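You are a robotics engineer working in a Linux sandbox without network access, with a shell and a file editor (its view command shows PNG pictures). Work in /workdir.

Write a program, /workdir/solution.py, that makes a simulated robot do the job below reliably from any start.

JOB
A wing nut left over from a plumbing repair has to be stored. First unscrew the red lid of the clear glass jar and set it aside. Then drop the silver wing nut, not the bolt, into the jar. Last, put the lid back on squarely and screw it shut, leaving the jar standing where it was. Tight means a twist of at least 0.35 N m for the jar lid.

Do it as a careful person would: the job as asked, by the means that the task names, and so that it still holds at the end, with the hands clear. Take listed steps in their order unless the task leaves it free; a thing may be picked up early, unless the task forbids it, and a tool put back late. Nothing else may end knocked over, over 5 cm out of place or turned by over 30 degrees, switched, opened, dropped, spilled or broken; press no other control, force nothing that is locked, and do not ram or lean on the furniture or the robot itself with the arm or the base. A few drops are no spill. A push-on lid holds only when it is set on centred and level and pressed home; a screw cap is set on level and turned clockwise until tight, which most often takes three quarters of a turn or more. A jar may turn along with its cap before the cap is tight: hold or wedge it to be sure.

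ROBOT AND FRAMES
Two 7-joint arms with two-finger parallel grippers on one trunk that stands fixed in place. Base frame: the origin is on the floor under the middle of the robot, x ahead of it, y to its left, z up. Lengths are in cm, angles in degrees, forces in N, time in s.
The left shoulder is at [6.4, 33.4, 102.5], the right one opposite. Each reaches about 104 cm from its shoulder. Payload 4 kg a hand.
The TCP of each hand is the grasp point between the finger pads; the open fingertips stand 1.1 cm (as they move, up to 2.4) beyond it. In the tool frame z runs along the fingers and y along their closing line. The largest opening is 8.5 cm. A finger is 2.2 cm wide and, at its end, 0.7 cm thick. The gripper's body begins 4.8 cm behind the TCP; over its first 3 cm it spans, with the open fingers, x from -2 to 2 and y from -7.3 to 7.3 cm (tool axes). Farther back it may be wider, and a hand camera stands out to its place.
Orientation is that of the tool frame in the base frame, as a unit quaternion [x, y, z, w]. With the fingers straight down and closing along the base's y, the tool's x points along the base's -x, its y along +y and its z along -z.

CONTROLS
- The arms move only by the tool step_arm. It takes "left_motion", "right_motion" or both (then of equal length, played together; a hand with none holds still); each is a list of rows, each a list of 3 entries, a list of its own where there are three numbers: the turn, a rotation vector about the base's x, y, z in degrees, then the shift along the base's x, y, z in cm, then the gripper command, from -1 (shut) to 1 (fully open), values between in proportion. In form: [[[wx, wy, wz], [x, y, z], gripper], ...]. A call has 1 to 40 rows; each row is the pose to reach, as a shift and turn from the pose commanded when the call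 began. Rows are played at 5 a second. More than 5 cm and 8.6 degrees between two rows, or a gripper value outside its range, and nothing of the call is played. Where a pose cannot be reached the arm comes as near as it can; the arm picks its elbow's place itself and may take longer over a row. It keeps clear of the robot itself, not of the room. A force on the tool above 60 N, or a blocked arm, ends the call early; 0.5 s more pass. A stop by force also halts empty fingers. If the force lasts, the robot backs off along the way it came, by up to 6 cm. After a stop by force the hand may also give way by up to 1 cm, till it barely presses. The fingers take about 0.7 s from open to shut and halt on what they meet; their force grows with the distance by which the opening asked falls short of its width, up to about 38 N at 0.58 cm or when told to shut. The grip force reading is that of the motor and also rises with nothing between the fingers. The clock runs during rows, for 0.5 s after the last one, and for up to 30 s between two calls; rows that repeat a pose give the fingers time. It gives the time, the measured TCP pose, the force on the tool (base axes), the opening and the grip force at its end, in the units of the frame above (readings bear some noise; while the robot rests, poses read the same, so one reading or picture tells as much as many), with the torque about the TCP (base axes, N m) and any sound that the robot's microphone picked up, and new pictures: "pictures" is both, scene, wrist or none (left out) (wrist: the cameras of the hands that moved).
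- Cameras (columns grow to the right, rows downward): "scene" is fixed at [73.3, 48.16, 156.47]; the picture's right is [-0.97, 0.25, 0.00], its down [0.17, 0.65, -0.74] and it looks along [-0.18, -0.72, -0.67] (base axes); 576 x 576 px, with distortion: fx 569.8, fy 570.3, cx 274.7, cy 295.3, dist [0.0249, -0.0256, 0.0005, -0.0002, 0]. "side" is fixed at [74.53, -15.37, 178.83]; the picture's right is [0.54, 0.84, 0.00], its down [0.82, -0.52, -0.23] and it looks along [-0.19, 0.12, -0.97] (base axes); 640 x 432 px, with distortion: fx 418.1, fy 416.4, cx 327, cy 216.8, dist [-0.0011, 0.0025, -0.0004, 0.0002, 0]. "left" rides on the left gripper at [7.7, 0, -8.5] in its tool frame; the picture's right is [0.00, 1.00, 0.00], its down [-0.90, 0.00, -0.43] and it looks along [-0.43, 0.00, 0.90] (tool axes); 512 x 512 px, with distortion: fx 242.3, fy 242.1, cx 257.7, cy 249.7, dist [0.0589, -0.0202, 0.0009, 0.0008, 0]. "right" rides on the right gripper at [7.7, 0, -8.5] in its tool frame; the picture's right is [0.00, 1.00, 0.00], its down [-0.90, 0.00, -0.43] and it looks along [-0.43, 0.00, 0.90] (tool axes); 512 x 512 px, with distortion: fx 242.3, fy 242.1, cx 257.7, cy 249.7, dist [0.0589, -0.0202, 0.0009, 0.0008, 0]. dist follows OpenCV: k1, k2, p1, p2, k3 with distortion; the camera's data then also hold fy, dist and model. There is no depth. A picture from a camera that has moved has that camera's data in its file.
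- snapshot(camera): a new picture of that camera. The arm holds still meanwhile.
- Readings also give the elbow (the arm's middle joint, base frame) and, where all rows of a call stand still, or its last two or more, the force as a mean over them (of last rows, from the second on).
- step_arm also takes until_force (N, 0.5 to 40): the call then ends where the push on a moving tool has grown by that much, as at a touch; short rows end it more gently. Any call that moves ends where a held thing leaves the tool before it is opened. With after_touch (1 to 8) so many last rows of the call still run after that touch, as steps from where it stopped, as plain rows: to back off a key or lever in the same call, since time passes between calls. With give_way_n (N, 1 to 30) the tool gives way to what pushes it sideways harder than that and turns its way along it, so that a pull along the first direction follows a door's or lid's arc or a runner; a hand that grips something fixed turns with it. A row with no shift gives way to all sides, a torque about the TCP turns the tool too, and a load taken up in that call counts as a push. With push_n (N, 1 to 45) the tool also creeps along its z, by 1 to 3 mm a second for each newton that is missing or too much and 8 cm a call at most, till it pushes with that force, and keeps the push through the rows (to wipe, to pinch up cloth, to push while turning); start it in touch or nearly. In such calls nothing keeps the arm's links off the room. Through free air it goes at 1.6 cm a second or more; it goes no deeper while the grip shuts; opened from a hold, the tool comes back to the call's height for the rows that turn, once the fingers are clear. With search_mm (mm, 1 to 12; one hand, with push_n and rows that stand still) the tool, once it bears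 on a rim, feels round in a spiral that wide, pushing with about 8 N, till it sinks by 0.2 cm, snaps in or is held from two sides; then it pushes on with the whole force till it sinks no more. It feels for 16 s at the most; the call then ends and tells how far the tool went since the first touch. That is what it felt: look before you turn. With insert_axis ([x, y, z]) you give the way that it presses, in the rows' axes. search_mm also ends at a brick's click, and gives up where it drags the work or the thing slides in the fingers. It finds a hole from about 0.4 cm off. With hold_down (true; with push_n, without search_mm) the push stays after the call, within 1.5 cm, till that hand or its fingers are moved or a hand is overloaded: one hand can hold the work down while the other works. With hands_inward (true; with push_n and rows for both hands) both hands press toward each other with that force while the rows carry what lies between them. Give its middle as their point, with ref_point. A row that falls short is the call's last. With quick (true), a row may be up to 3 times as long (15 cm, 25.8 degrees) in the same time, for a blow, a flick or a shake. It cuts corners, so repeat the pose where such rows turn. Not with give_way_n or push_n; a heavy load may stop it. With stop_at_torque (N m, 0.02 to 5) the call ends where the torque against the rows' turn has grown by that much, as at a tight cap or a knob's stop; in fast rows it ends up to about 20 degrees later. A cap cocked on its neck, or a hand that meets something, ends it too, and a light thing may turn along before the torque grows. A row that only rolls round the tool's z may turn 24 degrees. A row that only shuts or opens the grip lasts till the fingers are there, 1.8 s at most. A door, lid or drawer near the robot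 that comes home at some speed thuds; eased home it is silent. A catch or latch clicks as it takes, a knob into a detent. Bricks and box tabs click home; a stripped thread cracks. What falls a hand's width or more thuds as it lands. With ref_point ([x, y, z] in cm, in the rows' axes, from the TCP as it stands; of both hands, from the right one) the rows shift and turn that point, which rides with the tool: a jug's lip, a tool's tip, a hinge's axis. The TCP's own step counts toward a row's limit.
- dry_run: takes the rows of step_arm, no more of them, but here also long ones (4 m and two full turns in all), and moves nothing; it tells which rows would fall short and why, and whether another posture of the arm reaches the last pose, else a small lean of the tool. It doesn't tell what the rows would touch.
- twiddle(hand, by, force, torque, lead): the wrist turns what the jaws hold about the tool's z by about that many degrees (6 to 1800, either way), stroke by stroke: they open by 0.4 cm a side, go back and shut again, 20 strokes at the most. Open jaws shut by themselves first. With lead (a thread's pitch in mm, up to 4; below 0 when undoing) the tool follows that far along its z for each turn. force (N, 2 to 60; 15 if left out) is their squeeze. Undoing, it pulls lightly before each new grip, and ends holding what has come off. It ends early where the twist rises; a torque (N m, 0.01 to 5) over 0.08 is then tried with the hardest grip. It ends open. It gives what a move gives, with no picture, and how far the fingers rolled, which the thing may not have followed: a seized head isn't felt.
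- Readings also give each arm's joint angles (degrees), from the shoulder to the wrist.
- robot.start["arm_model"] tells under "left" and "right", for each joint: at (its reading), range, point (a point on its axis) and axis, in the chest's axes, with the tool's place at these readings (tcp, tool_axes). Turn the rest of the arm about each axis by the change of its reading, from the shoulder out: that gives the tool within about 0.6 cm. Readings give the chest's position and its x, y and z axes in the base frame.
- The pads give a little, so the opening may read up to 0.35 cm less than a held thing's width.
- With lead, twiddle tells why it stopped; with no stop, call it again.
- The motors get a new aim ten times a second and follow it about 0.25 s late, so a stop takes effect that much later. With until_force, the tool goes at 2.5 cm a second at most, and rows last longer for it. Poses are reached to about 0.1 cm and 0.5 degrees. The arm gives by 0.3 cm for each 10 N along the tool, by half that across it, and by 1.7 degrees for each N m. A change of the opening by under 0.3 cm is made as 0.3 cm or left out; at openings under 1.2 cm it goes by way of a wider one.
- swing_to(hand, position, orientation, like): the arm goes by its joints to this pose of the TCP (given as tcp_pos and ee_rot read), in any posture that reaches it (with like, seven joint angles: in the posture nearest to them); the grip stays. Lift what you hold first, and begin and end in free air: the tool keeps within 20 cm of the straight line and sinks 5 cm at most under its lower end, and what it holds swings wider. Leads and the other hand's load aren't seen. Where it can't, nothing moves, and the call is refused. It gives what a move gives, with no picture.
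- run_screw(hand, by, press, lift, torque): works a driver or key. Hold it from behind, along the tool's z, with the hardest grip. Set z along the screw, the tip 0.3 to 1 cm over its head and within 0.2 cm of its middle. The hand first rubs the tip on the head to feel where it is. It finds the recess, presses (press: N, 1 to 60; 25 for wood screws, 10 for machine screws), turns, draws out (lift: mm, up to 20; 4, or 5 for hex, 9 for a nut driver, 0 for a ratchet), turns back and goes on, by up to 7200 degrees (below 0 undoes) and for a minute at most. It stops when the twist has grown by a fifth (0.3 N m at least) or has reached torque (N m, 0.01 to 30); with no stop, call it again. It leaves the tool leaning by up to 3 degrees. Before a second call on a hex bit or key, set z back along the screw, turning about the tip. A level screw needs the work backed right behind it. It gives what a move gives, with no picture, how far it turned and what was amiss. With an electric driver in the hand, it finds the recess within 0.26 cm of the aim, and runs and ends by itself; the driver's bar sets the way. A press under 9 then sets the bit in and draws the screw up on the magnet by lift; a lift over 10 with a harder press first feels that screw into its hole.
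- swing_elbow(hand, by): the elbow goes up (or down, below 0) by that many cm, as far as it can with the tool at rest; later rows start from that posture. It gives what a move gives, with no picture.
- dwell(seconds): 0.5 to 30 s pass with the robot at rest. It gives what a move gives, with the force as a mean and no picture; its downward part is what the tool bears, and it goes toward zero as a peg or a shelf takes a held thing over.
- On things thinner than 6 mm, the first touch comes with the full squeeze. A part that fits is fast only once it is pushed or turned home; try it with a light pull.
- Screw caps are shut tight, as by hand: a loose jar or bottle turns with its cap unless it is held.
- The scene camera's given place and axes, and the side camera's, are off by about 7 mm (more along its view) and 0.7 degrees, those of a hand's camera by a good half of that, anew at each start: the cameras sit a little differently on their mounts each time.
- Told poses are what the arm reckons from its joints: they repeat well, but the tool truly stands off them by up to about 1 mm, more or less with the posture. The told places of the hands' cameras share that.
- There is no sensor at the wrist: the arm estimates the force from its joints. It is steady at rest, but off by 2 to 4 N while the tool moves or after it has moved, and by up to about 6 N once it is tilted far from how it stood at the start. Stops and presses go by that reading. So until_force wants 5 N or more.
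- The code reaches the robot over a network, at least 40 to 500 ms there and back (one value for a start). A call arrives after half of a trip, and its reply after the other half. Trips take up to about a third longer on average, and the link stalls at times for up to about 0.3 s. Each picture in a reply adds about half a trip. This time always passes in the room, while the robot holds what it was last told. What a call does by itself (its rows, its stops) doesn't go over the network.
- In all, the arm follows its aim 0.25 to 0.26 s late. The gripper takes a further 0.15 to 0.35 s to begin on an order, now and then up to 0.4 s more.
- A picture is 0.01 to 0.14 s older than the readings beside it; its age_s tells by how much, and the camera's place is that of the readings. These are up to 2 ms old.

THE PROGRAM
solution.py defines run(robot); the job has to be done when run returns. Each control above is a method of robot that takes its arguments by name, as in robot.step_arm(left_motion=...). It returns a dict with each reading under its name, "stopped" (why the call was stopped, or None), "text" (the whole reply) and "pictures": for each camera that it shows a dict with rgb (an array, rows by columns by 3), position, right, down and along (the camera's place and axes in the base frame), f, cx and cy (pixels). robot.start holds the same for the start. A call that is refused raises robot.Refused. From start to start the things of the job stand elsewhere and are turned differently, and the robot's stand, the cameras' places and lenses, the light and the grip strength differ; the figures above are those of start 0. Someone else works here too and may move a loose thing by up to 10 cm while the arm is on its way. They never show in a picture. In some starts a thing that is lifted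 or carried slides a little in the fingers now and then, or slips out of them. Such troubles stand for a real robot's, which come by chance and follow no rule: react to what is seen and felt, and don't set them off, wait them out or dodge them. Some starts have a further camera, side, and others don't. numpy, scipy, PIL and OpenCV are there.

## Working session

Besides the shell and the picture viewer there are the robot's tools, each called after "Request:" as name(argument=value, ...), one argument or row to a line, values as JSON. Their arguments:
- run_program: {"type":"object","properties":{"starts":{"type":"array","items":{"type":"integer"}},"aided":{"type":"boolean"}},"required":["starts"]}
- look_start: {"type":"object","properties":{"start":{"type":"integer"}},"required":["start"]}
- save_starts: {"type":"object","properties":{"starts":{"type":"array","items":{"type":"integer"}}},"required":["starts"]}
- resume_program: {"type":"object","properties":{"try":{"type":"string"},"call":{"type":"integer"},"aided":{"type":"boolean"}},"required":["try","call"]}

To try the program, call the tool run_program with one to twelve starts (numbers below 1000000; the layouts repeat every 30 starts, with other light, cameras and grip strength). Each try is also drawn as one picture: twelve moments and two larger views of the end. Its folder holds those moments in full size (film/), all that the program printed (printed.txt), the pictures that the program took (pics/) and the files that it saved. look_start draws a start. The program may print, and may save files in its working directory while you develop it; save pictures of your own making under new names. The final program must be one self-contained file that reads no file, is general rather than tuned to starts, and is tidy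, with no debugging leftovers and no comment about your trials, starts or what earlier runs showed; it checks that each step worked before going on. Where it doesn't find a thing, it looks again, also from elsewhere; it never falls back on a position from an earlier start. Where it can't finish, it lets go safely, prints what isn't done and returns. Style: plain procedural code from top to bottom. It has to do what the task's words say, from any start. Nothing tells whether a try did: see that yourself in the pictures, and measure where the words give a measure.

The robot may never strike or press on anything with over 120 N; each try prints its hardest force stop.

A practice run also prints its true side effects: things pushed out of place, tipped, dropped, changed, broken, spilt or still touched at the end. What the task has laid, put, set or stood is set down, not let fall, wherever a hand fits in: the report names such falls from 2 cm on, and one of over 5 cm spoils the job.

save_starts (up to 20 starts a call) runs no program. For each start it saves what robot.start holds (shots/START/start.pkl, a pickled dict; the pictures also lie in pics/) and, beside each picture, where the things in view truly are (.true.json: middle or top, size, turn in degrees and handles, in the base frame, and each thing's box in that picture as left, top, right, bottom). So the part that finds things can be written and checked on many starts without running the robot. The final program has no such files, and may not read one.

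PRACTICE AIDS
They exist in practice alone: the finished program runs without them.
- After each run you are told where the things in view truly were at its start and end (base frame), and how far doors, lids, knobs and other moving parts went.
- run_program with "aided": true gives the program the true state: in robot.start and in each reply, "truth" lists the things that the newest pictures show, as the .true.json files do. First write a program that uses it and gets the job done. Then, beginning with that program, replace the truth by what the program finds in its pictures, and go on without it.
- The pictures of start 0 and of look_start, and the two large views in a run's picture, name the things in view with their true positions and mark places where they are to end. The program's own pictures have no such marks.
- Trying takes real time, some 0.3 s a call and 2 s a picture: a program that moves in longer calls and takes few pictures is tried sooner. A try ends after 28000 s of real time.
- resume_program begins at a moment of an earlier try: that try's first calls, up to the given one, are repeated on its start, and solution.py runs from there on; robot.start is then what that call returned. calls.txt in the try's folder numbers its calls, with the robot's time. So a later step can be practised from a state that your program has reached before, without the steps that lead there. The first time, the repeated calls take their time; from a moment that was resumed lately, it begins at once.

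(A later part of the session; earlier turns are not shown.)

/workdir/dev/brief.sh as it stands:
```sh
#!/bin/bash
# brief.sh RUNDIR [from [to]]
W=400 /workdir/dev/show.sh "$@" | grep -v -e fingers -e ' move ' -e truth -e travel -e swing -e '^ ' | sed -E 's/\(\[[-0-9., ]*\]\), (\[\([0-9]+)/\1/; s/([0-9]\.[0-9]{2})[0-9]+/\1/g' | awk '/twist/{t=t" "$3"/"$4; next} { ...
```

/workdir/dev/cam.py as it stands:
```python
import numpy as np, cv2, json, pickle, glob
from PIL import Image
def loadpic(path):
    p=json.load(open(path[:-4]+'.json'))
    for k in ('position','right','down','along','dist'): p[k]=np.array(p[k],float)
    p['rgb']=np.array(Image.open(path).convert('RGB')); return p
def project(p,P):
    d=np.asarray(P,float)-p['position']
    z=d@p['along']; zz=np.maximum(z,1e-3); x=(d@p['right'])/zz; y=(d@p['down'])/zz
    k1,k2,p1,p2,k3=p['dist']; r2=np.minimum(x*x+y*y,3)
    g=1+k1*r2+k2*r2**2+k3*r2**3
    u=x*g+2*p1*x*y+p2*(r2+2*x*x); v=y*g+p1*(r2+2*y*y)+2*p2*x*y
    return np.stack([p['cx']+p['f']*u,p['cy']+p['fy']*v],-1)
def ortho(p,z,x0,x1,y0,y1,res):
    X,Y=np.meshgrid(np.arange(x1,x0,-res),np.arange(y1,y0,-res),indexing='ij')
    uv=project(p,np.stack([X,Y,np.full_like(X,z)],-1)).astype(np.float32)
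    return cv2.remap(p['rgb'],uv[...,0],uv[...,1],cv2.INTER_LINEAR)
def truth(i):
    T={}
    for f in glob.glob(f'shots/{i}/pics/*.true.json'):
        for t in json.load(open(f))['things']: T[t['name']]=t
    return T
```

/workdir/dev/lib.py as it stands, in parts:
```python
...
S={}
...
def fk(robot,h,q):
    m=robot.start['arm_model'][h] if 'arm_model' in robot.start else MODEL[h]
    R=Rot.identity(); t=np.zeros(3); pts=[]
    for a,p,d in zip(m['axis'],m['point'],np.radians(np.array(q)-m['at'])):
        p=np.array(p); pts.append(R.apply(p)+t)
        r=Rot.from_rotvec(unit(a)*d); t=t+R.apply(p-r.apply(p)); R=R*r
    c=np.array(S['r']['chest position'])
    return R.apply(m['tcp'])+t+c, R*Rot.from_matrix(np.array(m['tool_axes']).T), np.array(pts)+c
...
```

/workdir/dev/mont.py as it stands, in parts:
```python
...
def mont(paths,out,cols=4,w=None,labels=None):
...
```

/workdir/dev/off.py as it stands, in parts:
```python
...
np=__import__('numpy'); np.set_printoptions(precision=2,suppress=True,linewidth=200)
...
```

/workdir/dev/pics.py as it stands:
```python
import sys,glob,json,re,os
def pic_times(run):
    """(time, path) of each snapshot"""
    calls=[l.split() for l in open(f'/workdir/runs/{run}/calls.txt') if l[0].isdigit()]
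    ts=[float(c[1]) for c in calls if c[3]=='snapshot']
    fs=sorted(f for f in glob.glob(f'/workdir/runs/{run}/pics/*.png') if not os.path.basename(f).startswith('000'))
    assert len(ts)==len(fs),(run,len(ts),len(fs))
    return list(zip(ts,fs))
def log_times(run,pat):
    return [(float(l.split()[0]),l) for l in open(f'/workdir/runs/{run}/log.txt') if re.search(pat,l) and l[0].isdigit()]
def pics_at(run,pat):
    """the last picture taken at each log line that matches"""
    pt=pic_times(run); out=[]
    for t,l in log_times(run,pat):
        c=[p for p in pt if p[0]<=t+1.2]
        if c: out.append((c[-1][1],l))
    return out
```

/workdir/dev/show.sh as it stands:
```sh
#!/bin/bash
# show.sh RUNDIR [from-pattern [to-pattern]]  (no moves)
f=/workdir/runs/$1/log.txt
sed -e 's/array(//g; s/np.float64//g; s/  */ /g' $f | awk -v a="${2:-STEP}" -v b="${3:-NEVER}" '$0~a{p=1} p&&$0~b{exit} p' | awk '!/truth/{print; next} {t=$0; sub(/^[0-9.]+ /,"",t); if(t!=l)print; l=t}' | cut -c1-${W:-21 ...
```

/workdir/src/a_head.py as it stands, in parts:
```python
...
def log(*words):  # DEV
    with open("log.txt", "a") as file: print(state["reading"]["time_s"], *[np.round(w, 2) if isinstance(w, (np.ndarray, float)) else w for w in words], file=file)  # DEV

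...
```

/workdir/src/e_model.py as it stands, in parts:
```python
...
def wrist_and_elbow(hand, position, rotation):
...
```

View /tmp/m.png

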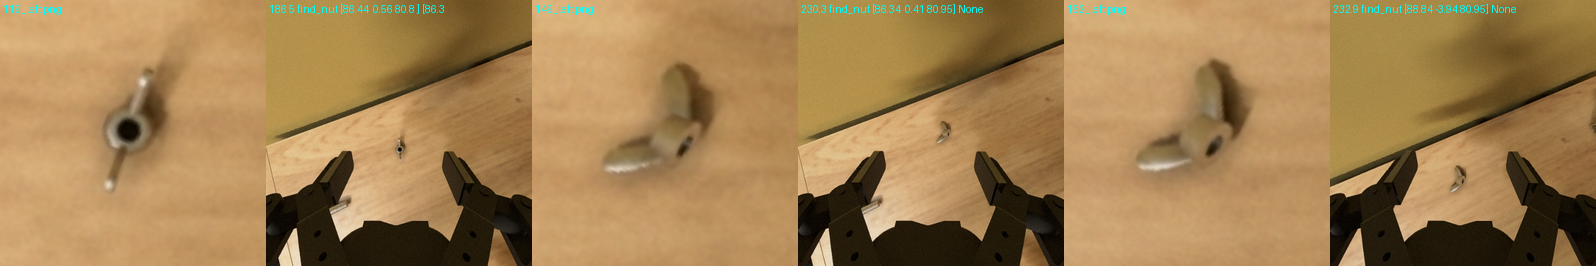

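Request:
run_program(
  starts=[12,13,14,15,16,17,18,19],
  aided=true,
)

```text
start 12: the program ran to its end; ended at 293 s after 198 calls; force stops 0; side effects: none; picture: runs/016_start12/film.png
truly, at the start (base frame, cm): glass jar middle [57.3, -5.2, 84.9], turned 85.0 degrees; wing nut middle [70.7, 10.1, 81.0], turned -75.0 degrees; parts jar top [57.3, -5.2, 80.4], turned 85.0 degrees; jar lid middle [57.3, -5.2, 89.4], turned 85.0 degrees; hand brush middle [58.7, -20.0, 83.9], turned -5.0 degrees
truly, at the end (base frame, cm): glass jar middle [57.4, -5.2, 84.9], turned 80.0 degrees; wing nut middle [56.6, -5.1, 81.4], turned -2.0 degrees; jar lid middle [57.4, -5.2, 89.4], turned -166.0 degrees; hand brush middle [58.7, -20.0, 83.9], turned -5.0 degrees; tube light switch rocker middle [71.8, 38.0, 134.3], turned to 7.0 degrees (shut -7.0, open 7.0)
truly, parts that move: tube light switch rocker turns from -7 (shut) to 7 (open) degrees: 7 at the start, 7 to 7 on the way, 7 at the end; left low cupboard door turns from 0 (shut) to 108 (open) degrees: 0 at the start, 0 to 0 on the way, 0 at the end
Done: the nut is in the jar, and the jar is shut and in its place.

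start 13: the program ran to its end; ended at 336 s after 195 calls; force stops 0; side effects: none; picture: runs/016_start13/film.png
truly, at the start (base frame, cm): glass jar middle [96.2, -13.3, 84.9], turned -47.0 degrees; wing nut middle [67.8, 13.9, 81.0], turned -124.0 degrees; parts jar top [96.2, -13.3, 80.4], turned -47.0 degrees
truly, at the end (base frame, cm): glass jar middle [96.5, -13.4, 84.9], turned -50.0 degrees; wing nut middle [96.5, -13.4, 81.4], turned -166.0 degrees; parts jar top [96.5, -13.4, 80.4], turned -50.0 degrees; jar lid middle [96.5, -13.4, 89.4], turned 78.0 degrees; hand brush middle [78.7, -30.0, 83.9], turned -5.0 degrees; bolt middle [80.0, 0.9, 80.9], turned -90.0 degrees
truly, parts that move: left low cupboard door turns from 0 (shut) to 108 (open) degrees: 0 at the start, 0 to 0 on the way, 0 at the end
Done: the nut is in the jar, and the jar is shut and in its place.

start 14: the program ran to its end; ended at 320 s after 190 calls; force stops 0; side effects: none; picture: runs/016_start14/film.png
truly, at the start (base frame, cm): glass jar middle [95.6, -15.0, 84.9], turned -69.0 degrees; wing nut middle [70.9, 12.6, 81.0], turned 88.0 degrees; parts jar top [95.6, -15.0, 80.4], turned -69.0 degrees
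truly, at the end (base frame, cm): glass jar middle [95.7, -15.0, 84.9], turned -67.0 degrees; wing nut middle [95.5, -15.1, 81.4], turned -152.0 degrees; parts jar top [95.7, -15.0, 80.4], turned -67.0 degrees; jar lid middle [95.7, -15.0, 89.4], turned 52.0 degrees; hand brush middle [78.7, -30.0, 83.9], turned -5.0 degrees; bolt middle [90.0, 14.0, 80.9], turned -90.0 degrees
truly, parts that move: left low cupboard door turns from 0 (shut) to 108 (open) degrees: 0 at the start, 0 to 0 on the way, 0 at the end
Done: the nut is in the jar, and the jar is shut and in its place.

start 15: the program ran to its end; ended at 292 s after 184 calls; force stops 0; side effects: parts jar is still touched; picture: runs/016_start15/film.png
truly, at the start (base frame, cm): glass jar middle [74.8, 1.8, 84.9], turned -89.0 degrees; wing nut middle [58.4, 14.9, 81.0], turned -129.0 degrees; parts jar top [74.8, 1.8, 80.4], turned -89.0 degrees; jar lid middle [74.8, 1.8, 89.4], turned -89.0 degrees
truly, at the end (base frame, cm): glass jar middle [63.4, 0.5, 84.9], turned -90.0 degrees; wing nut middle [59.8, 6.7, 81.0], turned -143.0 degrees; parts jar top [63.4, 0.5, 80.4], turned -90.0 degrees; jar lid middle [71.0, 10.6, 80.7], turned -131.0 degrees; bolt middle [80.9, 9.0, 80.9], turned -90.0 degrees; hand brush middle [73.7, -35.0, 83.9], turned -5.0 degrees; left low cupboard door middle [54.6, 1.4, 44.1], turned to 0.0 degrees (shut 0.0, open 108.0)
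truly, parts that move: left low cupboard door turns from 0 (shut) to 108 (open) degrees: 0 at the start, 0 to 0 on the way, 0 at the end
Not done: drop the nut into the jar; screw the lid back on; stand the jar where it was

start 16: the program ran to its end; ended at 393 s after 229 calls; force stops 0; side effects: none; picture: runs/016_start16/film.png
truly, at the start (base frame, cm): glass jar middle [84.2, -5.9, 84.9], turned 50.0 degrees; wing nut middle [74.9, 6.5, 81.0], turned -49.0 degrees; parts jar top [84.2, -5.9, 80.4], turned 50.0 degrees
truly, at the end (base frame, cm): glass jar middle [84.5, -5.8, 84.9], turned 53.0 degrees; wing nut middle [83.1, -4.7, 80.9], turned 51.0 degrees; parts jar top [84.5, -5.8, 80.4], turned 53.0 degrees; jar lid middle [84.5, -5.8, 89.4], turned 98.0 degrees; hand brush middle [73.7, -30.0, 83.9], turned -5.0 degrees; bolt middle [92.5, 14.0, 80.9], turned -90.0 degrees
truly, parts that move: left low cupboard door turns from 0 (shut) to 108 (open) degrees: 0 at the start, 0 to 0 on the way, 0 at the end
Done: the nut is in the jar, and the jar is shut and in its place.

start 17: the program ran to its end; ended at 375 s after 246 calls; force stops 0; side effects: none; picture: runs/016_start17/film.png
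truly, at the start (base frame, cm): glass jar middle [63.9, -24.4, 84.9], turned -84.0 degrees; wing nut middle [71.3, -5.4, 81.0], turned 48.0 degrees; parts jar top [63.9, -24.4, 80.4], turned -84.0 degrees; jar lid middle [63.9, -24.4, 89.4], turned -84.0 degrees; bolt middle [80.0, 5.1, 80.9], turned -90.0 degrees
truly, at the end (base frame, cm): glass jar middle [63.8, -24.5, 84.9], turned -90.0 degrees; wing nut middle [62.4, -23.7, 80.9], turned 65.0 degrees; parts jar top [63.8, -24.5, 80.4], turned -90.0 degrees; jar lid middle [63.8, -24.5, 89.4], turned 11.0 degrees; hand brush middle [78.7, -35.0, 83.9], turned -5.0 degrees; bolt middle [80.0, 5.1, 80.9], turned -90.0 degrees
truly, parts that move: right low cupboard door turns from 0 (shut) to 108 (open) degrees: 0 at the start, 0 to 0 on the way, 0 at the end; left low cupboard door turns from 0 (shut) to 108 (open) degrees: 0 at the start, 0 to 0 on the way, 0 at the end
Done: the nut is in the jar, and the jar is shut and in its place.

start 18: the program ran to its end; ended at 409 s after 208 calls; force stops 0; side effects: none; picture: runs/016_start18/film.png
truly, at the start (base frame, cm): glass jar middle [81.0, -16.4, 84.9], turned -111.0 degrees; wing nut middle [89.2, 12.0, 81.0], turned -70.0 degrees; parts jar top [81.0, -16.4, 80.4], turned -111.0 degrees
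truly, at the end (base frame, cm): glass jar middle [81.2, -16.1, 84.9], turned -112.0 degrees; wing nut middle [81.1, -14.9, 80.9], turned -48.0 degrees; parts jar top [81.2, -16.1, 80.4], turned -112.0 degrees; jar lid middle [81.2, -16.1, 89.4], turned -8.0 degrees; hand brush middle [78.7, -30.0, 83.9], turned -5.0 degrees; bolt middle [93.8, 14.0, 80.9], turned -90.0 degrees
truly, parts that move: left low cupboard door turns from 0 (shut) to 108 (open) degrees: 0 at the start, 0 to 0 on the way, 0 at the end; tube light switch rocker turns from -7 (shut) to 7 (open) degrees: 7 at the start, 7 to 7 on the way, 7 at the end
Done: the nut is in the jar, and the jar is shut and in its place.

start 19: the program ran to its end; ended at 410 s after 221 calls; force stops 0; side effects: bolt was pushed out of place; picture: runs/016_start19/film.png
truly, at the start (base frame, cm): glass jar middle [91.2, -3.2, 84.9], turned 140.0 degrees; wing nut middle [66.9, 12.8, 81.0], turned -53.0 degrees; parts jar top [91.2, -3.2, 80.4], turned 140.0 degrees
truly, at the end (base frame, cm): glass jar middle [91.4, -3.1, 84.9], turned 134.0 degrees; wing nut middle [92.2, -2.5, 81.4], turned 26.0 degrees; parts jar top [91.4, -3.1, 80.4], turned 134.0 degrees; jar lid middle [91.4, -3.1, 89.4], turned -43.0 degrees; bolt middle [74.1, 4.4, 80.9], turned -180.0 degrees; hand brush middle [78.7, -30.0, 83.9], turned -5.0 degrees
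truly, parts that move: left low cupboard door turns from 0 (shut) to 108 (open) degrees: 0 at the start, 0 to 0 on the way, 0 at the end
Done: the nut is in the jar, and the jar is shut and in its place.
```

```bash
cd /workdir; echo == 15; dev/brief.sh 016_start15 | grep -e survey -e 'work spot' -e nut -e hub -e 'lid spot' | cut -c1-150; echo == 19;  dev/brief.sh 016_start19 | grep -e survey -e 'work spot' -e nut -e hub -e 'lid spot' -e bring -e take_jar| cut -c1-200; echo == 17;  dev/brief.sh 016_start17 | grep -e survey -e 'work spot' -e nut -e hub -e 'lid spot' -e bring -e take_jar| cut -c1-150; echo == 16;  dev/brief.sh 016_start16 'STEP drop' | cut -c1-150; grep -c 'stopped in' runs/01[456]*/log.txt | tr '\n' ' '; grep -h 'stopped in' runs/01[456]*/log.txt | sed 's/.*stopped in row [0-9]* //; s/; the comm.*//' | sort | uniq -c
```

```text
== 15
0.0 STEP find the jar and the nut
12.8 survey jar [74.84 1.87 80.32] top [ 53.84 -47.88] [95.84 18.12] parts [([58.5, 14.9]), 0.48), ([80.2, 10.9]), 0.03)]
53.9 work spot ([63.43, 0.52, 79.87]), 15) 1.47
140.1 lid spot 0.48 ([70.88, 10.67, 80.02]), 20)
153.5 STEP drop the nut into the jar
164.8 find_nut [58.49 14.92 81.22] [58.34 15.07 80.92] (1.11, 0.45)
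164.8 take_nut [58.34 15.07 80.92] wings 51.0 0.33 ((40.56), 0)
170.8 hover hub None (0.12, -0.16)
183.3 find_nut [58.34 15.07 80.92] None (0.57, 0.29)
185.6 find_nut [59.69 6.97 80.92] [59.69 6.87 80.92] (1.04, 0.47)
185.6 take_nut [59.69 6.87 80.92] wings 36.0 3.98 ((-106.46), 25)
192.5 hover hub None (0.24, -0.31)
201.8 find_nut [59.69 6.87 80.92] [59.74 6.87 80.92] (1.09, 0.46)
201.8 take_nut [59.74 6.87 80.92] wings 36.0 4.0 ((-106.44), 25)
209.2 hover hub None (0.2, -0.36)
218.6 find_nut [59.74 6.87 80.92] [59.74 6.87 80.92] (1.09, 0.48)
218.6 take_nut [59.74 6.87 80.92] wings 36.0 4.0 ((-106.44), 25)
225.6 hover hub None (0.18, -0.38)
235.1 find_nut [59.74 6.87 80.92] [59.74 6.87 80.92] (1.02, 0.46)
235.1 take_nut [59.74 6.87 80.92] wings 36.0 4.0 ((-106.44), 25)
242.1 hover hub None (0.16, -0.39)
251.6 find_nut [59.74 6.87 80.92] [59.69 6.87 80.92] (1.08, 0.49)
251.6 take_nut [59.69 6.87 80.92] wings 36.0 3.98 ((-106.46), 25)
258.6 hover hub None (0.2, -0.36)
268.0 find_nut [59.69 6.87 80.92] [59.74 6.87 80.92] (1.11, 0.45)
268.0 take_nut [59.74 6.87 80.92] wings 36.0 4.0 ((-106.44), 25)
275.1 hover hub None (0.18, -0.32)
284.5 find_nut [59.74 6.87 80.92] [59.69 6.92 80.92] (1.04, 0.49)
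284.5 take_nut [59.69 6.92 80.92] wings 36.0 3.89 ((-106.42), 25)
291.4 hover hub None (0.21, -0.4)
== 19
0.0 STEP find the jar and the nut
13.9 survey jar [91.19 -2.6 80.32] top [ 58.69 -42.6 ] [100.69 23.4 ] parts [([66.8, 13. ]), 0.84), ([60.6, -9.1]), 0.34), ([81., 2.]), 0.05)]
29.5 take_jar side 30 0.38
58.8 work spot ([65.08, 0.99, 79.87]), 15) 5.85
58.8 bring_jar [65.09 1. 79.88] 15 2.8
153.5 lid spot 2.78 ([74.13, 17.54, 80.03 ]), 0)
167.4 STEP drop the nut into the jar
178.2 find_nut [66.79 13. 81.22] [66.79 12.95 80.93] (1.17, 0.46)
178.2 take_nut [66.79 12.95 80.93] wings 129.0 0.18 ((-38.70), 0)
185.4 hover hub [66.79 12.95 80.93] (1.02, 0.78)
203.0 find_nut [66.79 12.95 80.93] [66.99 13.35 80.93] (1.18, 0.52)
203.0 take_nut [66.99 13.35 80.93] wings 147.0 0.16 ((-28.31), 0)
210.2 hover hub [66.94 13.35 80.93] (1.08, 0.65)
238.3 nut_in_jar 0.44 0.13
374.0 bring_jar [91.19 -3.29 79.88] 30 2.8
390.4 bring_jar [91.19 -3.29 79.88] 30 0.8
== 17
0.0 STEP find the jar and the nut
12.5 survey jar [ 63.72 -24.67 79.83] top [ 58.47 -48.17] [100.47 17.83] parts [([71.1, -5.8]), 1.06), ([79.8, 1.6]), 0.16)]
28.2 take_jar side -20 0.88
49.1 work spot ([64.86, 3.43, 79.82]), 15) 4.76
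49.1 bring_jar [64.87 3.43 79.83] 15 0.8
130.6 lid spot 1.63 ([72.31, 11.98, 80.03]), 20)
142.2 STEP drop the nut into the jar
151.8 find_nut [71.07 -5.77 80.73] [71.42 -5.32 80.93] (1.13, 0.53)
151.8 take_nut [71.42 -5.32 80.93] wings 45.0 3.59 ((-0.77), 15)
158.4 hover hub None (0.03, -0.17)
171.1 find_nut [71.42 -5.32 80.93] [ 66.72 -12.17 80.93] (0.87, 0.13)
174.9 find_nut [ 66.72 -12.17 80.93] [ 66.67 -12.27 80.93] (1.08, 0.27)
174.9 take_nut [ 66.67 -12.27 80.93] wings 51.0 2.15 ((-97.15), 30)
181.2 hover hub [ 66.72 -12.32 80.93] (1.48, 0.54)
202.2 nut_in_jar 0.02 0.14
209.4 find_nut [ 66.72 -12.32 80.93] None (0.28, -0.06)
211.2 find_nut [ 76.77 -15.37 80.93] [ 76.92 -15.37 80.93] (1.31, 0.36)
211.2 take_nut [ 76.92 -15.37 80.93] wings 63.0 2.98 ((-74.66), 45)
217.4 hover hub [ 76.87 -15.37 80.93] (1.25, 0.31)
243.7 nut_in_jar 0.33 0.15
356.1 bring_jar [ 64.1 -24.56 79.83] -20 2.8
== 16
156.0 STEP drop the nut into the jar
166.4 find_nut [74.98 6.92 80.75] [74.98 6.57 80.93] (1.33, 0.41)
166.4 take_nut [74.98 6.57 80.93] wings 132.0 0.44 ((-31.36), 10)
173.1 hover hub None (0.01, -0.03)
183.5 find_nut [74.98 6.57 80.93] [69.73 -1.33 80.93] (0.84, 0.12)
186.9 find_nut [69.73 -1.33 80.93] [69.68 -1.43 80.93] (1.28, 0.39)
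186.9 take_nut [69.68 -1.43 80.93] wings 138.0 55.25 ((-18.82), 5)
191.9 work spot ([61.82, 5.87, 80.03]), 15) 3.02
191.9 bring_jar [61.83 5.87 80.03] 15 2.8
200.6 close_on_jar [61.77 5.92 80.01] [61.81 5.86 85.16] [(72, 72)])
214.3 find_nut [69.68 -1.43 80.93] [69.63 -1.43 80.93] (1.19, 0.36)
214.3 take_nut [69.63 -1.43 80.93] wings 138.0 0.68 ((-28.84), 5)
221.3 hover hub [69.63 -1.43 80.93] (1.17, 0.66)
248.9 nut_in_jar 0.3 0.08
248.9 STEP screw the lid back on
256.6 see_jar left [62.2 6.11 80.03] [(72, 72)])
258.2 take_lid 0.34 ((43.41), 0)
263.1 see_lid [64.45 16.08 81.52] [(66, 72)])
274.8 held_lid ([62.17, 6.06 , 93.04]), [-0.00, 0.01, 0.99 ])) [(39, 39)])
278.9 lid contact [0.07 0.05 0.78]
287.0 lid search [-0.13 -0.07 -0.08] stopped in row 10 (left hand): it sank and bears again, or is held from two sides; the commanded pose is now the 
302.3 feel_lid False 90.43
313.7 stroke 0 left over 0.42 0.07 [-0.05, 0.07]
325.5 stroke 1 left over 0.46 0.08 [-0.05, 0.07, 0.08]
337.4 stroke 2 left over 8.6 -0.46 [-0.05, 0.07, 0.08]
   twist 0.42/-0.27 0.5/-0.38
347.4 stroke 3 left over 87.53 -0.56 [-0.05, 0.07, 0.08]
   twist 0.27/-0.34 0.5/-0.7 0.68/-0.73 0.59/-0.64
367.8 feel_lid False 90.13
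367.8 STEP stand the jar where it was
372.3 bring_jar [84.16 -5.84 79.93] 15 0.8
381.9 close_on_jar [84.43 -5.73 80.03] [84.21 -5.8 85.24] [(47, 47)])
392.4 see_jar right [84.18 -5.56 80.03] [(72, 72)])
runs/014_start1/log.txt:8 runs/014_start2/log.txt:9 runs/014_start3/log.txt:9 runs/015_start10/log.txt:8 runs/015_start11/log.txt:10 runs/015_start4/log.txt:10 runs/015_start5/log.txt:9 runs/015_start6/log.txt:8 runs/015_start7/log.txt:9 runs/015_start8/log.txt:8 runs/015_start9/log.txt:4 runs/016_start12/log.txt:6 runs/016_start13/log.txt:9 runs/016_start14/log.txt:9 runs/016_start15/log.txt:3 runs/016_start16/log.txt:10 runs/016_start17/log.txt:11 runs/016_start18/log.txt:9 runs/016_start19/log.txt:11      13 (left hand): it sank and bears again, or is held from two sides
      1 (left hand): the arm was blocked (arm near the other arm)
     85 (left hand): the force on the tool changed by as much as was asked
      3 (left hand): the held thing left the tool
     34 (left hand): the torque grew by the amount asked
     24 (right hand): the force on the tool changed by as much as was asked
```

View /workdir/runs/016_start19/film.png

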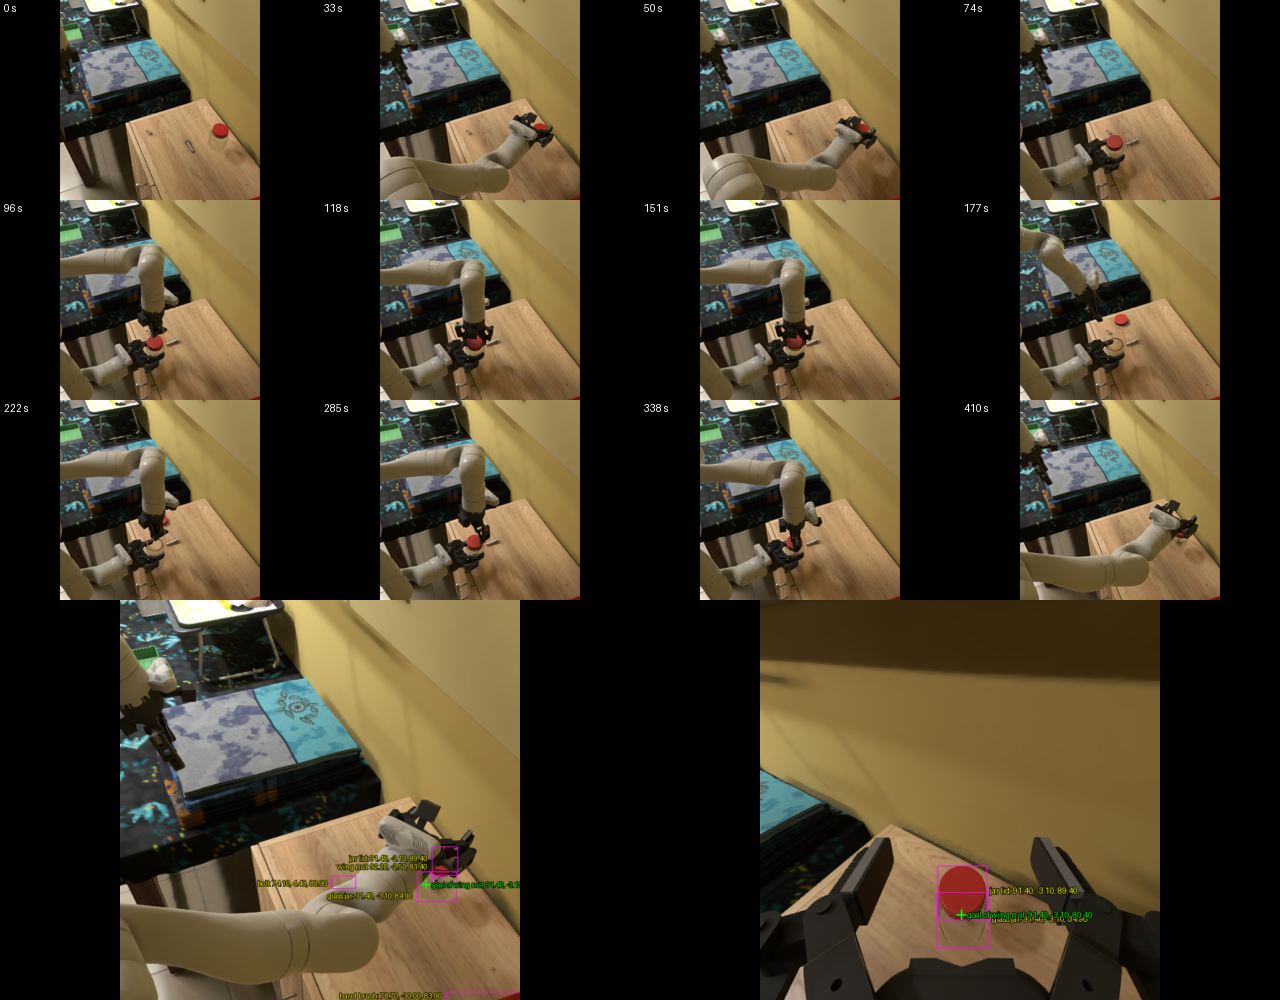

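```bash
cd /workdir && W=330 dev/show.sh 016_start19 'close_on_jar' 'STEP unscrew' | sed -e 's/ J \[[^]]*\]//' | cut -c1-250; echo; W=330 dev/show.sh 016_start19 'hover hub' 'find_nut' | sed -e 's/ J \[[^]]*\]//' | head -8| cut -c1-250;  echo; W=330 dev/show.sh 016_start19 'bring_jar .91' | sed -e 's/ J \[[^]]*\]//' | cut -c1-250
```

```text
54.9 close_on_jar [91.19 -3.29 79.88] [91.08 -3.34 85.08] ([ 0.12, 0.05, -0. , -0. , -0. , -0.07]), [(48, 48)])
56.5 move right [91.19 -3.29 85.08] miss [0.01 0.02 0.05] F [0.3, -3.2, 1.1] Tz 0.14 0.25 op 8.52 
58.8 fingers right 0 7.0 34.9
58.8 work spot ([65.08511527, 0.99908996, 79.87953278]), 15) 5.85
58.8 bring_jar [65.09 1. 79.88] 15 2.8
62.5 move right [91.18 -3.27 87.91] miss [ 0. -0.03 0.11] F [-0.3, -3.5, 2.3] Tz 0.14 0.18 op 6.8 
66.9 move right [65.09 1. 87.88] miss [ 0.19 -0.03 0.16] F [2.4, -3.1, 7.2] Tz 0.15 0.29 op 6.8 
68.4 move right [65.28 0.97 84.58] miss [-0.08 0.01 3.47] F [0.6, -2.9, 2.1] Tz 0.15 0.22 op 6.8 stopped in row 3 (right hand): the force on the tool changed by as much as was asked; the commanded pose now lies on the row's line, as far along as the 
71.0 fingers right 8.5 8.52 0.0
71.0 truth right [('jar', [65.0, 1.3, 84.9], 120.0, 0), ('nut', [66.9, 12.8, 81.0], -53.0, 0), ('lid', [65.0, 1.3, 89.4], 120.0, 0)]
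71.0 close_on_jar [64.95 1.21 79.88] [65.1 1.06 88.09] ([-0.33, 0.24, -0. , -0. , -0. , -0.19]), [(48, 48)])
73.7 move right [64.95 1.21 85.08] miss [ 0.05 -0.07 0.02] F [-0.7, -2.6, 1.0] Tz 0.16 0.12 op 8.52 
76.0 fingers right 0 6.92 34.5

185.4 hover hub [66.79 12.95 80.93] (1.02, 0.78)
186.9 move left [66.79 12.95 85.23] miss [ 0.01 -0.04 0.1 ] F [0.6, 0.3, 1.7] Tz 0.14 -0.1 op 4.52 
189.2 move left [66.79 12.95 82.73] miss [-0.04 0. -0.12] F [0.5, 0.5, 2.3] Tz 0.17 -0.12 op 4.52 
191.0 fingers left 0 1.24 34.7
192.5 move left [66.79 12.95 85.73] miss [-0.04 -0.01 -0.06] F [-1.4, 1.0, -0.2] Tz 0.02 -0.12 op 0.0 stopped in row 4 (left hand): the held thing left the tool; the commanded pose is now the measured one ['stopped in row 4 (left hand): the held thin
194.8 fingers left 8.5 8.48 0.0
194.8 travel gap 2.5 height 95.03
196.4 move left [66.75 12.94 95.03] miss [0.01 0.03 0.06] F [0.4, -0.2, -1.7] Tz -0.1 -0.11 op 8.48 

374.0 bring_jar [91.19 -3.29 79.88] 30 2.8
375.6 move right [64.8 1.16 87.95] miss [-0.02 0.02 -0.01] F [-2.2, -2.1, -2.6] Tz 0.15 0.08 op 6.92 
380.8 move right [91.19 -3.29 88.03] miss [-0.04 0.05 -0.01] F [-0.7, -2.8, -3.1] Tz 0.07 0.15 op 6.92 
383.8 move right [91.15 -3.24 84.73] miss [ 0.05 -0.01 1.06] F [-0.9, -2.2, 0.7] Tz 0.07 0.1 op 6.92 stopped in row 11 (right hand): the force on the tool changed by as much as was asked; the commanded pose now lies on the row's line, as far along as
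386.1 fingers right 8.5 8.52 0.1
386.1 truth right [('jar', [90.4, -3.7, 84.9], 135.0, 0), ('nut', [91.2, -3.1, 81.4], 26.0, 0), ('lid', [90.4, -3.7, 89.4], -42.0, 0)]
386.1 close_on_jar [90.26 -3.81 80.03] [91.21 -3.25 85.8 ] ([-0.89, -0.57, -0.03, -0. , 0. , -0.89]), [(50, 50)])
388.1 move right [90.26 -3.81 85.23] miss [-0.04 -0.04 -0.04] F [0.0, -2.6, 0.0] Tz 0.07 0.25 op 8.52 
390.4 fingers right 0 6.92 34.9
390.4 bring_jar [91.19 -3.29 79.88] 30 0.8
392.4 move right [90.29 -3.84 85.94] miss [ 0.03 -0.04 0.13] F [-0.4, -2.5, -1.0] Tz 0.07 0.18 op 6.92 
394.2 move right [91.19 -3.29 86.03] miss [-0.03 -0.01 -0.05] F [-1.7, -2.3, -1.2] Tz 0.08 -0.07 op 6.92 
396.1 move right [91.16 -3.3 84.73] miss [0.03 0.03 0.45] F [-2.4, -2.9, 3.5] Tz 0.09 0.09 op 6.92 
398.6 fingers right 8.5 8.52 0.2
398.6 truth right [('jar', [91.4, -3.1, 84.9], 134.0, 0), ('nut', [92.2, -2.5, 81.4], 26.0, 0), ('lid', [91.4, -3.1, 89.4], -43.0, 0)]
398.6 close_on_jar [91.29 -3.25 80.03] [91.19 -3.27 85.18] ([ 0.13, 0.05, -0.02, -0. , 0. , -0.72]), [(48, 48)])
400.2 move right [91.29 -3.25 85.23] miss [-0.07 0.01 -0.47] F [0.1, -2.8, 1.2] Tz 0.08 0.19 op 8.52 
402.3 fingers right 0 6.92 34.8
403.9 fingers right 8.5 8.52 0.1
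406.2 move right [91.21 -3.26 97.23] miss [-0.01 -0.03 -0. ] F [-1.4, -2.3, -0.8] Tz 0.08 0.07 op 8.52 
408.0 move right [ 86.01 -6.29 105.23] miss [-0.01 -0.02 0.01] F [0.8, -3.8, -0.8] Tz 0.07 0.27 op 8.52 
409.8 see_jar right [91.09 -3.29 80.03] ([ 0.19, 0.1 , -0. , 0. , -0. , -0.25]), [(71, 72)])
```

```bash
cd /workdir && python3 - <<'EOF'
import sys; sys.path.insert(0,'/workdir/dev')
from pics import *; from mont import mont
P=pics_at('016_start15','hover hub'); Q=pics_at('016_start15','find_nut')
mont([P[0][0],Q[2][0],P[1][0]],'/tmp/m.png',3,450)
EOF
W=330 dev/show.sh 016_start17 'hover hub .? ?66.72' 'nut_in' | sed -e 's/ J \[[^]]*\]//' | head -12| cut -c1-180
```

```text
181.2 hover hub [ 66.72 -12.32 80.93] (1.48, 0.54)
182.1 move left [ 66.79 -11.72 85.46] miss [ 0.02 -0.03 0.15] F [-2.4, -0.3, -0.4] Tz 0.27 -0.41 op 4.51 
184.1 move left [ 66.79 -11.72 82.96] miss [-0.02 0.02 -0.14] F [-0.7, -0.1, 1.7] Tz 0.05 -0.41 op 4.51 
185.9 fingers left 0 1.41 42.0
187.3 move left [ 66.79 -11.72 85.96] miss [-0.02 0.03 -0.01] F [-0.9, 1.6, -0.4] Tz 0.12 -0.41 op 1.41 
187.3 travel gap 2.5 height 97.73
188.8 move left [ 66.77 -11.69 97.73] miss [0. 0.03 0.09] F [0.0, 0.9, -0.4] Tz 0.08 -0.42 op 0.0 stopped in row 4 (left hand): the held thing left the tool; the commanded pose is 
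192.5 move left [65.01 3.59 97.73] miss [ 0.04 -0. -0.03] F [-0.1, 0.2, 1.2] Tz -0.01 -0.39 op 0.0 
193.4 move left [65.01 3.59 94.73] miss [-0.04 0.01 0.05] F [1.6, 0.3, 1.4] Tz 0.12 -0.39 op 0.0 
194.2 move left [64.77 3.53 95.63] miss [ 0.03 -0.01 -0.04] F [2.2, 0.6, -0.1] Tz -0.05 -0.42 op 0.0 
195.0 move left [64.77 3.53 95.63] miss [ 0.04 0.02 -0.06] F [-1.0, 0.1, -0.9] Tz 0.01 -0.42 op 0.0 
196.8 fingers left 8.5 8.51 0.1
```

View /tmp/m.png

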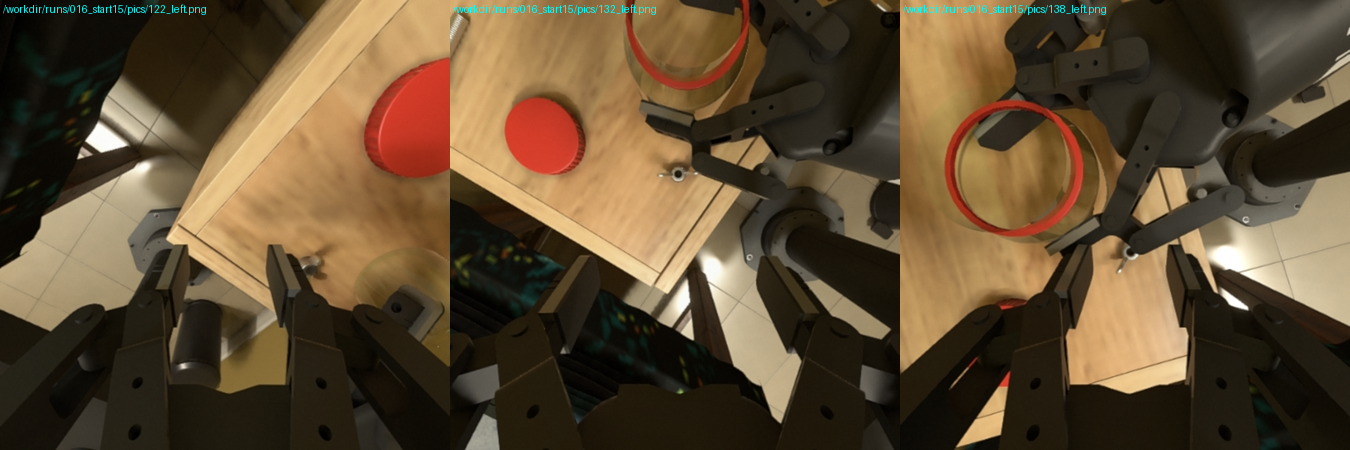

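```bash
cd /workdir && python3 - <<'EOF'
import json,glob
f=sorted(glob.glob('/workdir/shots/0/pics/*scene*.true.json'))
print(f); print(open(f[0]).read()[:1500])
EOF
grep -n 'arm near the other' -B2 runs/015_start11/log.txt | cut -c1-260; grep 'move right' runs/015_start11/log.txt | awk '$1<160' | tail -1 | cut -c1-200; sed -n 1,60p dev/lib.py
```

```text
['/workdir/shots/0/pics/000_scene.true.json']
{"time_s": 0.0, "things": [{"name": "glass jar", "centre": [85.2, -13.6, 84.9], "size": [7.2, 7.2, 9.8], "yaw": 163.0, "tilt": 0, "foot_top_z": [80.0, 89.8], "box": [76, 374, 130, 429]}, {"name": "wing nut", "centre": [69.1, -12.9, 81.0], "size": [3.8, 1.2, 1.9], "yaw": 167.0, "tilt": 0, "foot_top_z": [80.0, 81.9], "box": [195, 387, 217, 398]}, {"name": "parts jar", "top": [85.2, -13.6, 80.4], "size": [4.9, 4.9], "yaw": 163.0}]}
125-157.7 hover hub [72.61  5.39 81.01] (1.05, 0.4)
126-158.8    move left [72.35  5.1  85.54] miss [ 0.05 -0.03  0.05] F [3.1, 1.6, 0.6] Tz 0.14 -0.27 op 4.51 J [ 38  66  28  37  -7  75 -73]  
127:160.1    move left [72.35  5.1  83.04] miss [0.07 0.03 1.85] F [1.4, -1.9, 1.0] Tz 0.19 -0.3 op 4.51 J [ 38  66  28  37  -7  74 -73] stopped in row 4 (left hand): the arm was blocked (arm near the other arm); the commanded pose is now the measured one ['st
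62.9    move right [66.8  15.16 85.02] miss [-0.05 -0.06  0.05] F [0.5, 1.0, -0.2] Tz 0.04 -0.15 op 8.51 J [ 53  70  -9  77 -64 -67  35]  
import numpy as np, cv2
from scipy.spatial.transform import Rotation as Rot
def unit(v):
    v=np.asarray(v,float); return v/np.linalg.norm(v)
S={}
def upd(r):
    S['r']=r; return r
def pose(h):
    r=S['r']; return np.array(r[h+'_tcp_pos'],float), Rot.from_quat(r[h+'_ee_rot'])
def frame(az,tilt,roll=0):
    """tilt from vertical toward azimuth az; roll 0: camera on the far/top side"""
    a,t=np.radians([az,tilt])
    h=np.array([np.cos(a),np.sin(a),0]); up=np.array([0,0,1.])
    z=h*np.sin(t)-up*np.cos(t); x=h*np.cos(t)+up*np.sin(t)
    return Rot.from_matrix(np.column_stack([x,np.cross(z,x),z]))*Rot.from_euler('z',roll,degrees=True)
G={'left':1.,'right':1.}
def rows(h,p,R,g,step=3.,turn=8.):
    p0,R0=pose(h)
    d=np.asarray(p,float)-p0; w=(R*R0.inv()).as_rotvec(degrees=True)
    n=int(max(1,np.ceil(np.linalg.norm(d)/step),np.ceil(np.linalg.norm(w)/turn)))
    return [[list(map(float,w*k/n)),list(map(float,d*k/n)),g] for k in range(1,n+1)]
def move(robot,h,p=None,R=None,g=None,step=3.,turn=8.,**kw):
    p0,R0=pose(h)
    if g is not None: G[h]=g
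    r=upd(robot.step_arm(**{h+'_motion':rows(h,p0 if p is None else p,R0 if R is None else R,G[h],step,turn)},**kw))
    brief(h)
    return r
def brief(h,tag=''):
    r=S['r']
    print(tag,h,'t',r['time_s'],r[h+'_tcp_pos'],np.round(pose(h)[1].as_matrix()[:,2],3),'F',r[h+'_ft_force'],'T',r[h+'_torque'],'op',r[h+'_opening'],r[h+'_gripper_force'],'J',r[h+'_joint angles'],'stop',r['stopped'])
from scipy.optimize import least_squares
def fk(robot,h,q):
    m=robot.start['arm_model'][h] if 'arm_model' in robot.start else MODEL[h]
    R=Rot.identity(); t=np.zeros(3); pts=[]
    for a,p,d in zip(m['axis'],m['point'],np.radians(np.array(q)-m['at'])):
        p=np.array(p); pts.append(R.apply(p)+t)
        r=Rot.from_rotvec(unit(a)*d); t=t+R.apply(p-r.apply(p)); R=R*r
    c=np.array(S['r']['chest position'])
    return R.apply(m['tcp'])+t+c, R*Rot.from_matrix(np.array(m['tool_axes']).T), np.array(pts)+c
def ik(robot,h,p,R,q0):
    q0=np.array(q0,float)
    def res(q):
        a,b,_=fk(robot,h,q)
        return np.r_[a-p,(b*R.inv()).as_rotvec(degrees=True)*.5,.02*q[2],.001*(q-q0)]
    s=least_squares(res,q0); return s.x
def swing(robot,h,p,R,q0):
    q=ik(robot,h,p,R,q0); print('ik',np.round(q))
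    r=upd(robot.swing_to(hand=h,position=list(map(float,p)),orientation=list(map(float,R.as_quat())),like=list(map(float,q))))
    brief(h,'swing'); return r
def grip(robot,h,g,n=2,**kw):
    G[h]=g
    r=upd(robot.step_arm(**{h+'_motion':[[[0,0,0],[0,0,0],g]]*n},**kw)); brief(h,'grip'); return r
def thing(name):
    for t in S['r'].get('truth',[]):
        if t['name']==name: return t
def tr():
    print('   truth',[(t['name'],t.get('centre'),t.get('yaw'),t.get('tilt')) for t in S['r']['truth'] if 'centre' in t])
```

```bash
cd /workdir && cat > dev/t5.py <<'EOF'
exec(open('/workdir/dev/off.py').read())
import lib,re
st=pickle.load(open('/workdir/shots/0/start.pkl','rb'))
class R: start=st
lib.S['r']=st
def seg(q,h):
    p,Rr,pts=lib.fk(R,h,q); return p,Rr,pts
out=[]
for run in sorted(glob.glob('/workdir/runs/01[3-6]_start*')):
    J={}; worst=(99,)
    for l in open(run+'/log.txt'):
        m=re.search(r'move (left|right).* J \[([^\]]*)\]',l)
        if not m: continue
        J[m[1]]=list(map(float,m[2].split()))
        if len(J)<2 or m[1]!='left': continue
        pl,Rl,a=seg(J['left'],'left'); pr,Rr,b=seg(J['right'],'right')
        A=np.vstack([np.linspace(a[1],a[3],8),np.linspace(a[3],a[5],8)]); B=np.vstack([np.linspace(b[1],b[3],8),np.linspace(b[3],b[5],8)])
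        D=cdist(A,B); d=D.min()
        el=wrist_and_elbow('left',pl,Rl)[1]; er=wrist_and_elbow('right',pr,Rr)[1]
        if 'near the other' in l: print('BLOCK',d,np.unravel_index(D.argmin(),D.shape),a[3],el,b[3],er)
        if d<worst[0]: worst=(round(d,1),l.split()[0],np.unravel_index(D.argmin(),D.shape),a[3].round(),el.round(),b[3].round(),er.round())
    print(run[-10:],*[str(w).replace('np.int64','') for w in worst])
EOF
python3 dev/t5.py
```

```text
013_start0 13.8 167.1 ((9), (9)) [ 36.  10. 122.] [ 36.  10. 122.] [ 29.  -3. 122.] [ 30.  -4. 122.]
014_start1 21.6 199.1 ((10), (7)) [ 36.  14. 125.] [ 37.  16. 125.] [ 33.  -8. 123.] [ 34.  -8. 123.]
014_start2 20.0 253.2 ((10), (7)) [ 36.  13. 125.] [ 37.  14. 125.] [ 34.  -9. 123.] [ 34.  -9. 123.]
014_start3 13.2 223.3 ((9), (7)) [ 33.   9. 123.] [ 35.  10. 124.] [ 31.  -6. 123.] [ 32.  -7. 123.]
15_start10 17.1 223.1 ((6), (11)) [ 40.  14. 119.] [ 40.  14. 119.] [ 30.  -3. 120.] [ 28.  -2. 120.]
BLOCK 12.34905219407689 (np.int64(7), np.int64(9)) [ 36.77   9.74 119.32] [ 39.09  13.74 120.32] [ 30.22  -1.77 116.95] [ 27.05   0.22 117.18]
15_start11 12.2 155.3 ((7), (9)) [ 36.   9. 120.] [ 38.  13. 121.] [ 30.  -2. 117.] [ 27.   0. 117.]
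015_start4 12.7 166.9 ((6), (9)) [ 34.   8. 122.] [ 35.   9. 122.] [ 21.   2. 121.] [ 30.  -5. 123.]
015_start5 17.0 268.4 ((10), (7)) [ 34.  10. 124.] [ 36.  12. 124.] [ 35. -10. 123.] [ 35. -10. 123.]
015_start6 22.9 189.9 ((9), (9)) [ 39.  16. 123.] [ 40.  18. 123.] [ 32.  -6. 122.] [ 34.  -7. 122.]
015_start7 18.6 236.5 ((9), (10)) [ 38.  14. 122.] [ 38.  14. 122.] [ 31.  -5. 122.] [ 30.  -4. 122.]
015_start8 12.6 165.7 ((9), (10)) [ 37.  10. 119.] [ 37.  10. 119.] [ 31.  -5. 120.] [ 31.  -4. 120.]
015_start9 16.1 508.6 ((11), (7)) [ 34.  11. 124.] [ 35.  11. 124.] [ 35. -10. 123.] [ 34.  -9. 123.]
16_start12 14.4 112.8 ((9), (7)) [ 31.  11. 128.] [ 33.  13. 129.] [ 25.  -1. 122.] [ 30.  -5. 123.]
16_start13 18.4 237.6 ((10), (7)) [ 35.  11. 125.] [ 36.  13. 125.] [ 35. -10. 123.] [ 36. -11. 123.]
16_start14 20.9 87.6 ((9), (7)) [ 36.  14. 126.] [ 36.  16. 126.] [ 32.  -7. 123.] [ 34.  -9. 123.]
16_start15 21.5 137.8 ((10), (7)) [ 35.  14. 126.] [ 37.  16. 126.] [ 34.  -9. 123.] [ 33.  -8. 123.]
16_start16 18.7 278.9 ((9), (7)) [ 32.  13. 129.] [ 35.  19. 130.] [ 29.  -4. 123.] [ 30.  -5. 123.]
16_start17 14.4 157.1 ((6), (9)) [ 36.  10. 121.] [ 37.  12. 121.] [ 24.   1. 120.] [ 33.  -8. 123.]
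16_start18 23.0 123.5 ((9), (9)) [ 38.  16. 125.] [ 39.  18. 125.] [ 32.  -6. 122.] [ 33.  -7. 122.]
16_start19 19.2 275.5 ((9), (7)) [ 36.  12. 123.] [ 37.  15. 124.] [ 33.  -8. 123.] [ 33.  -8. 123.]
```

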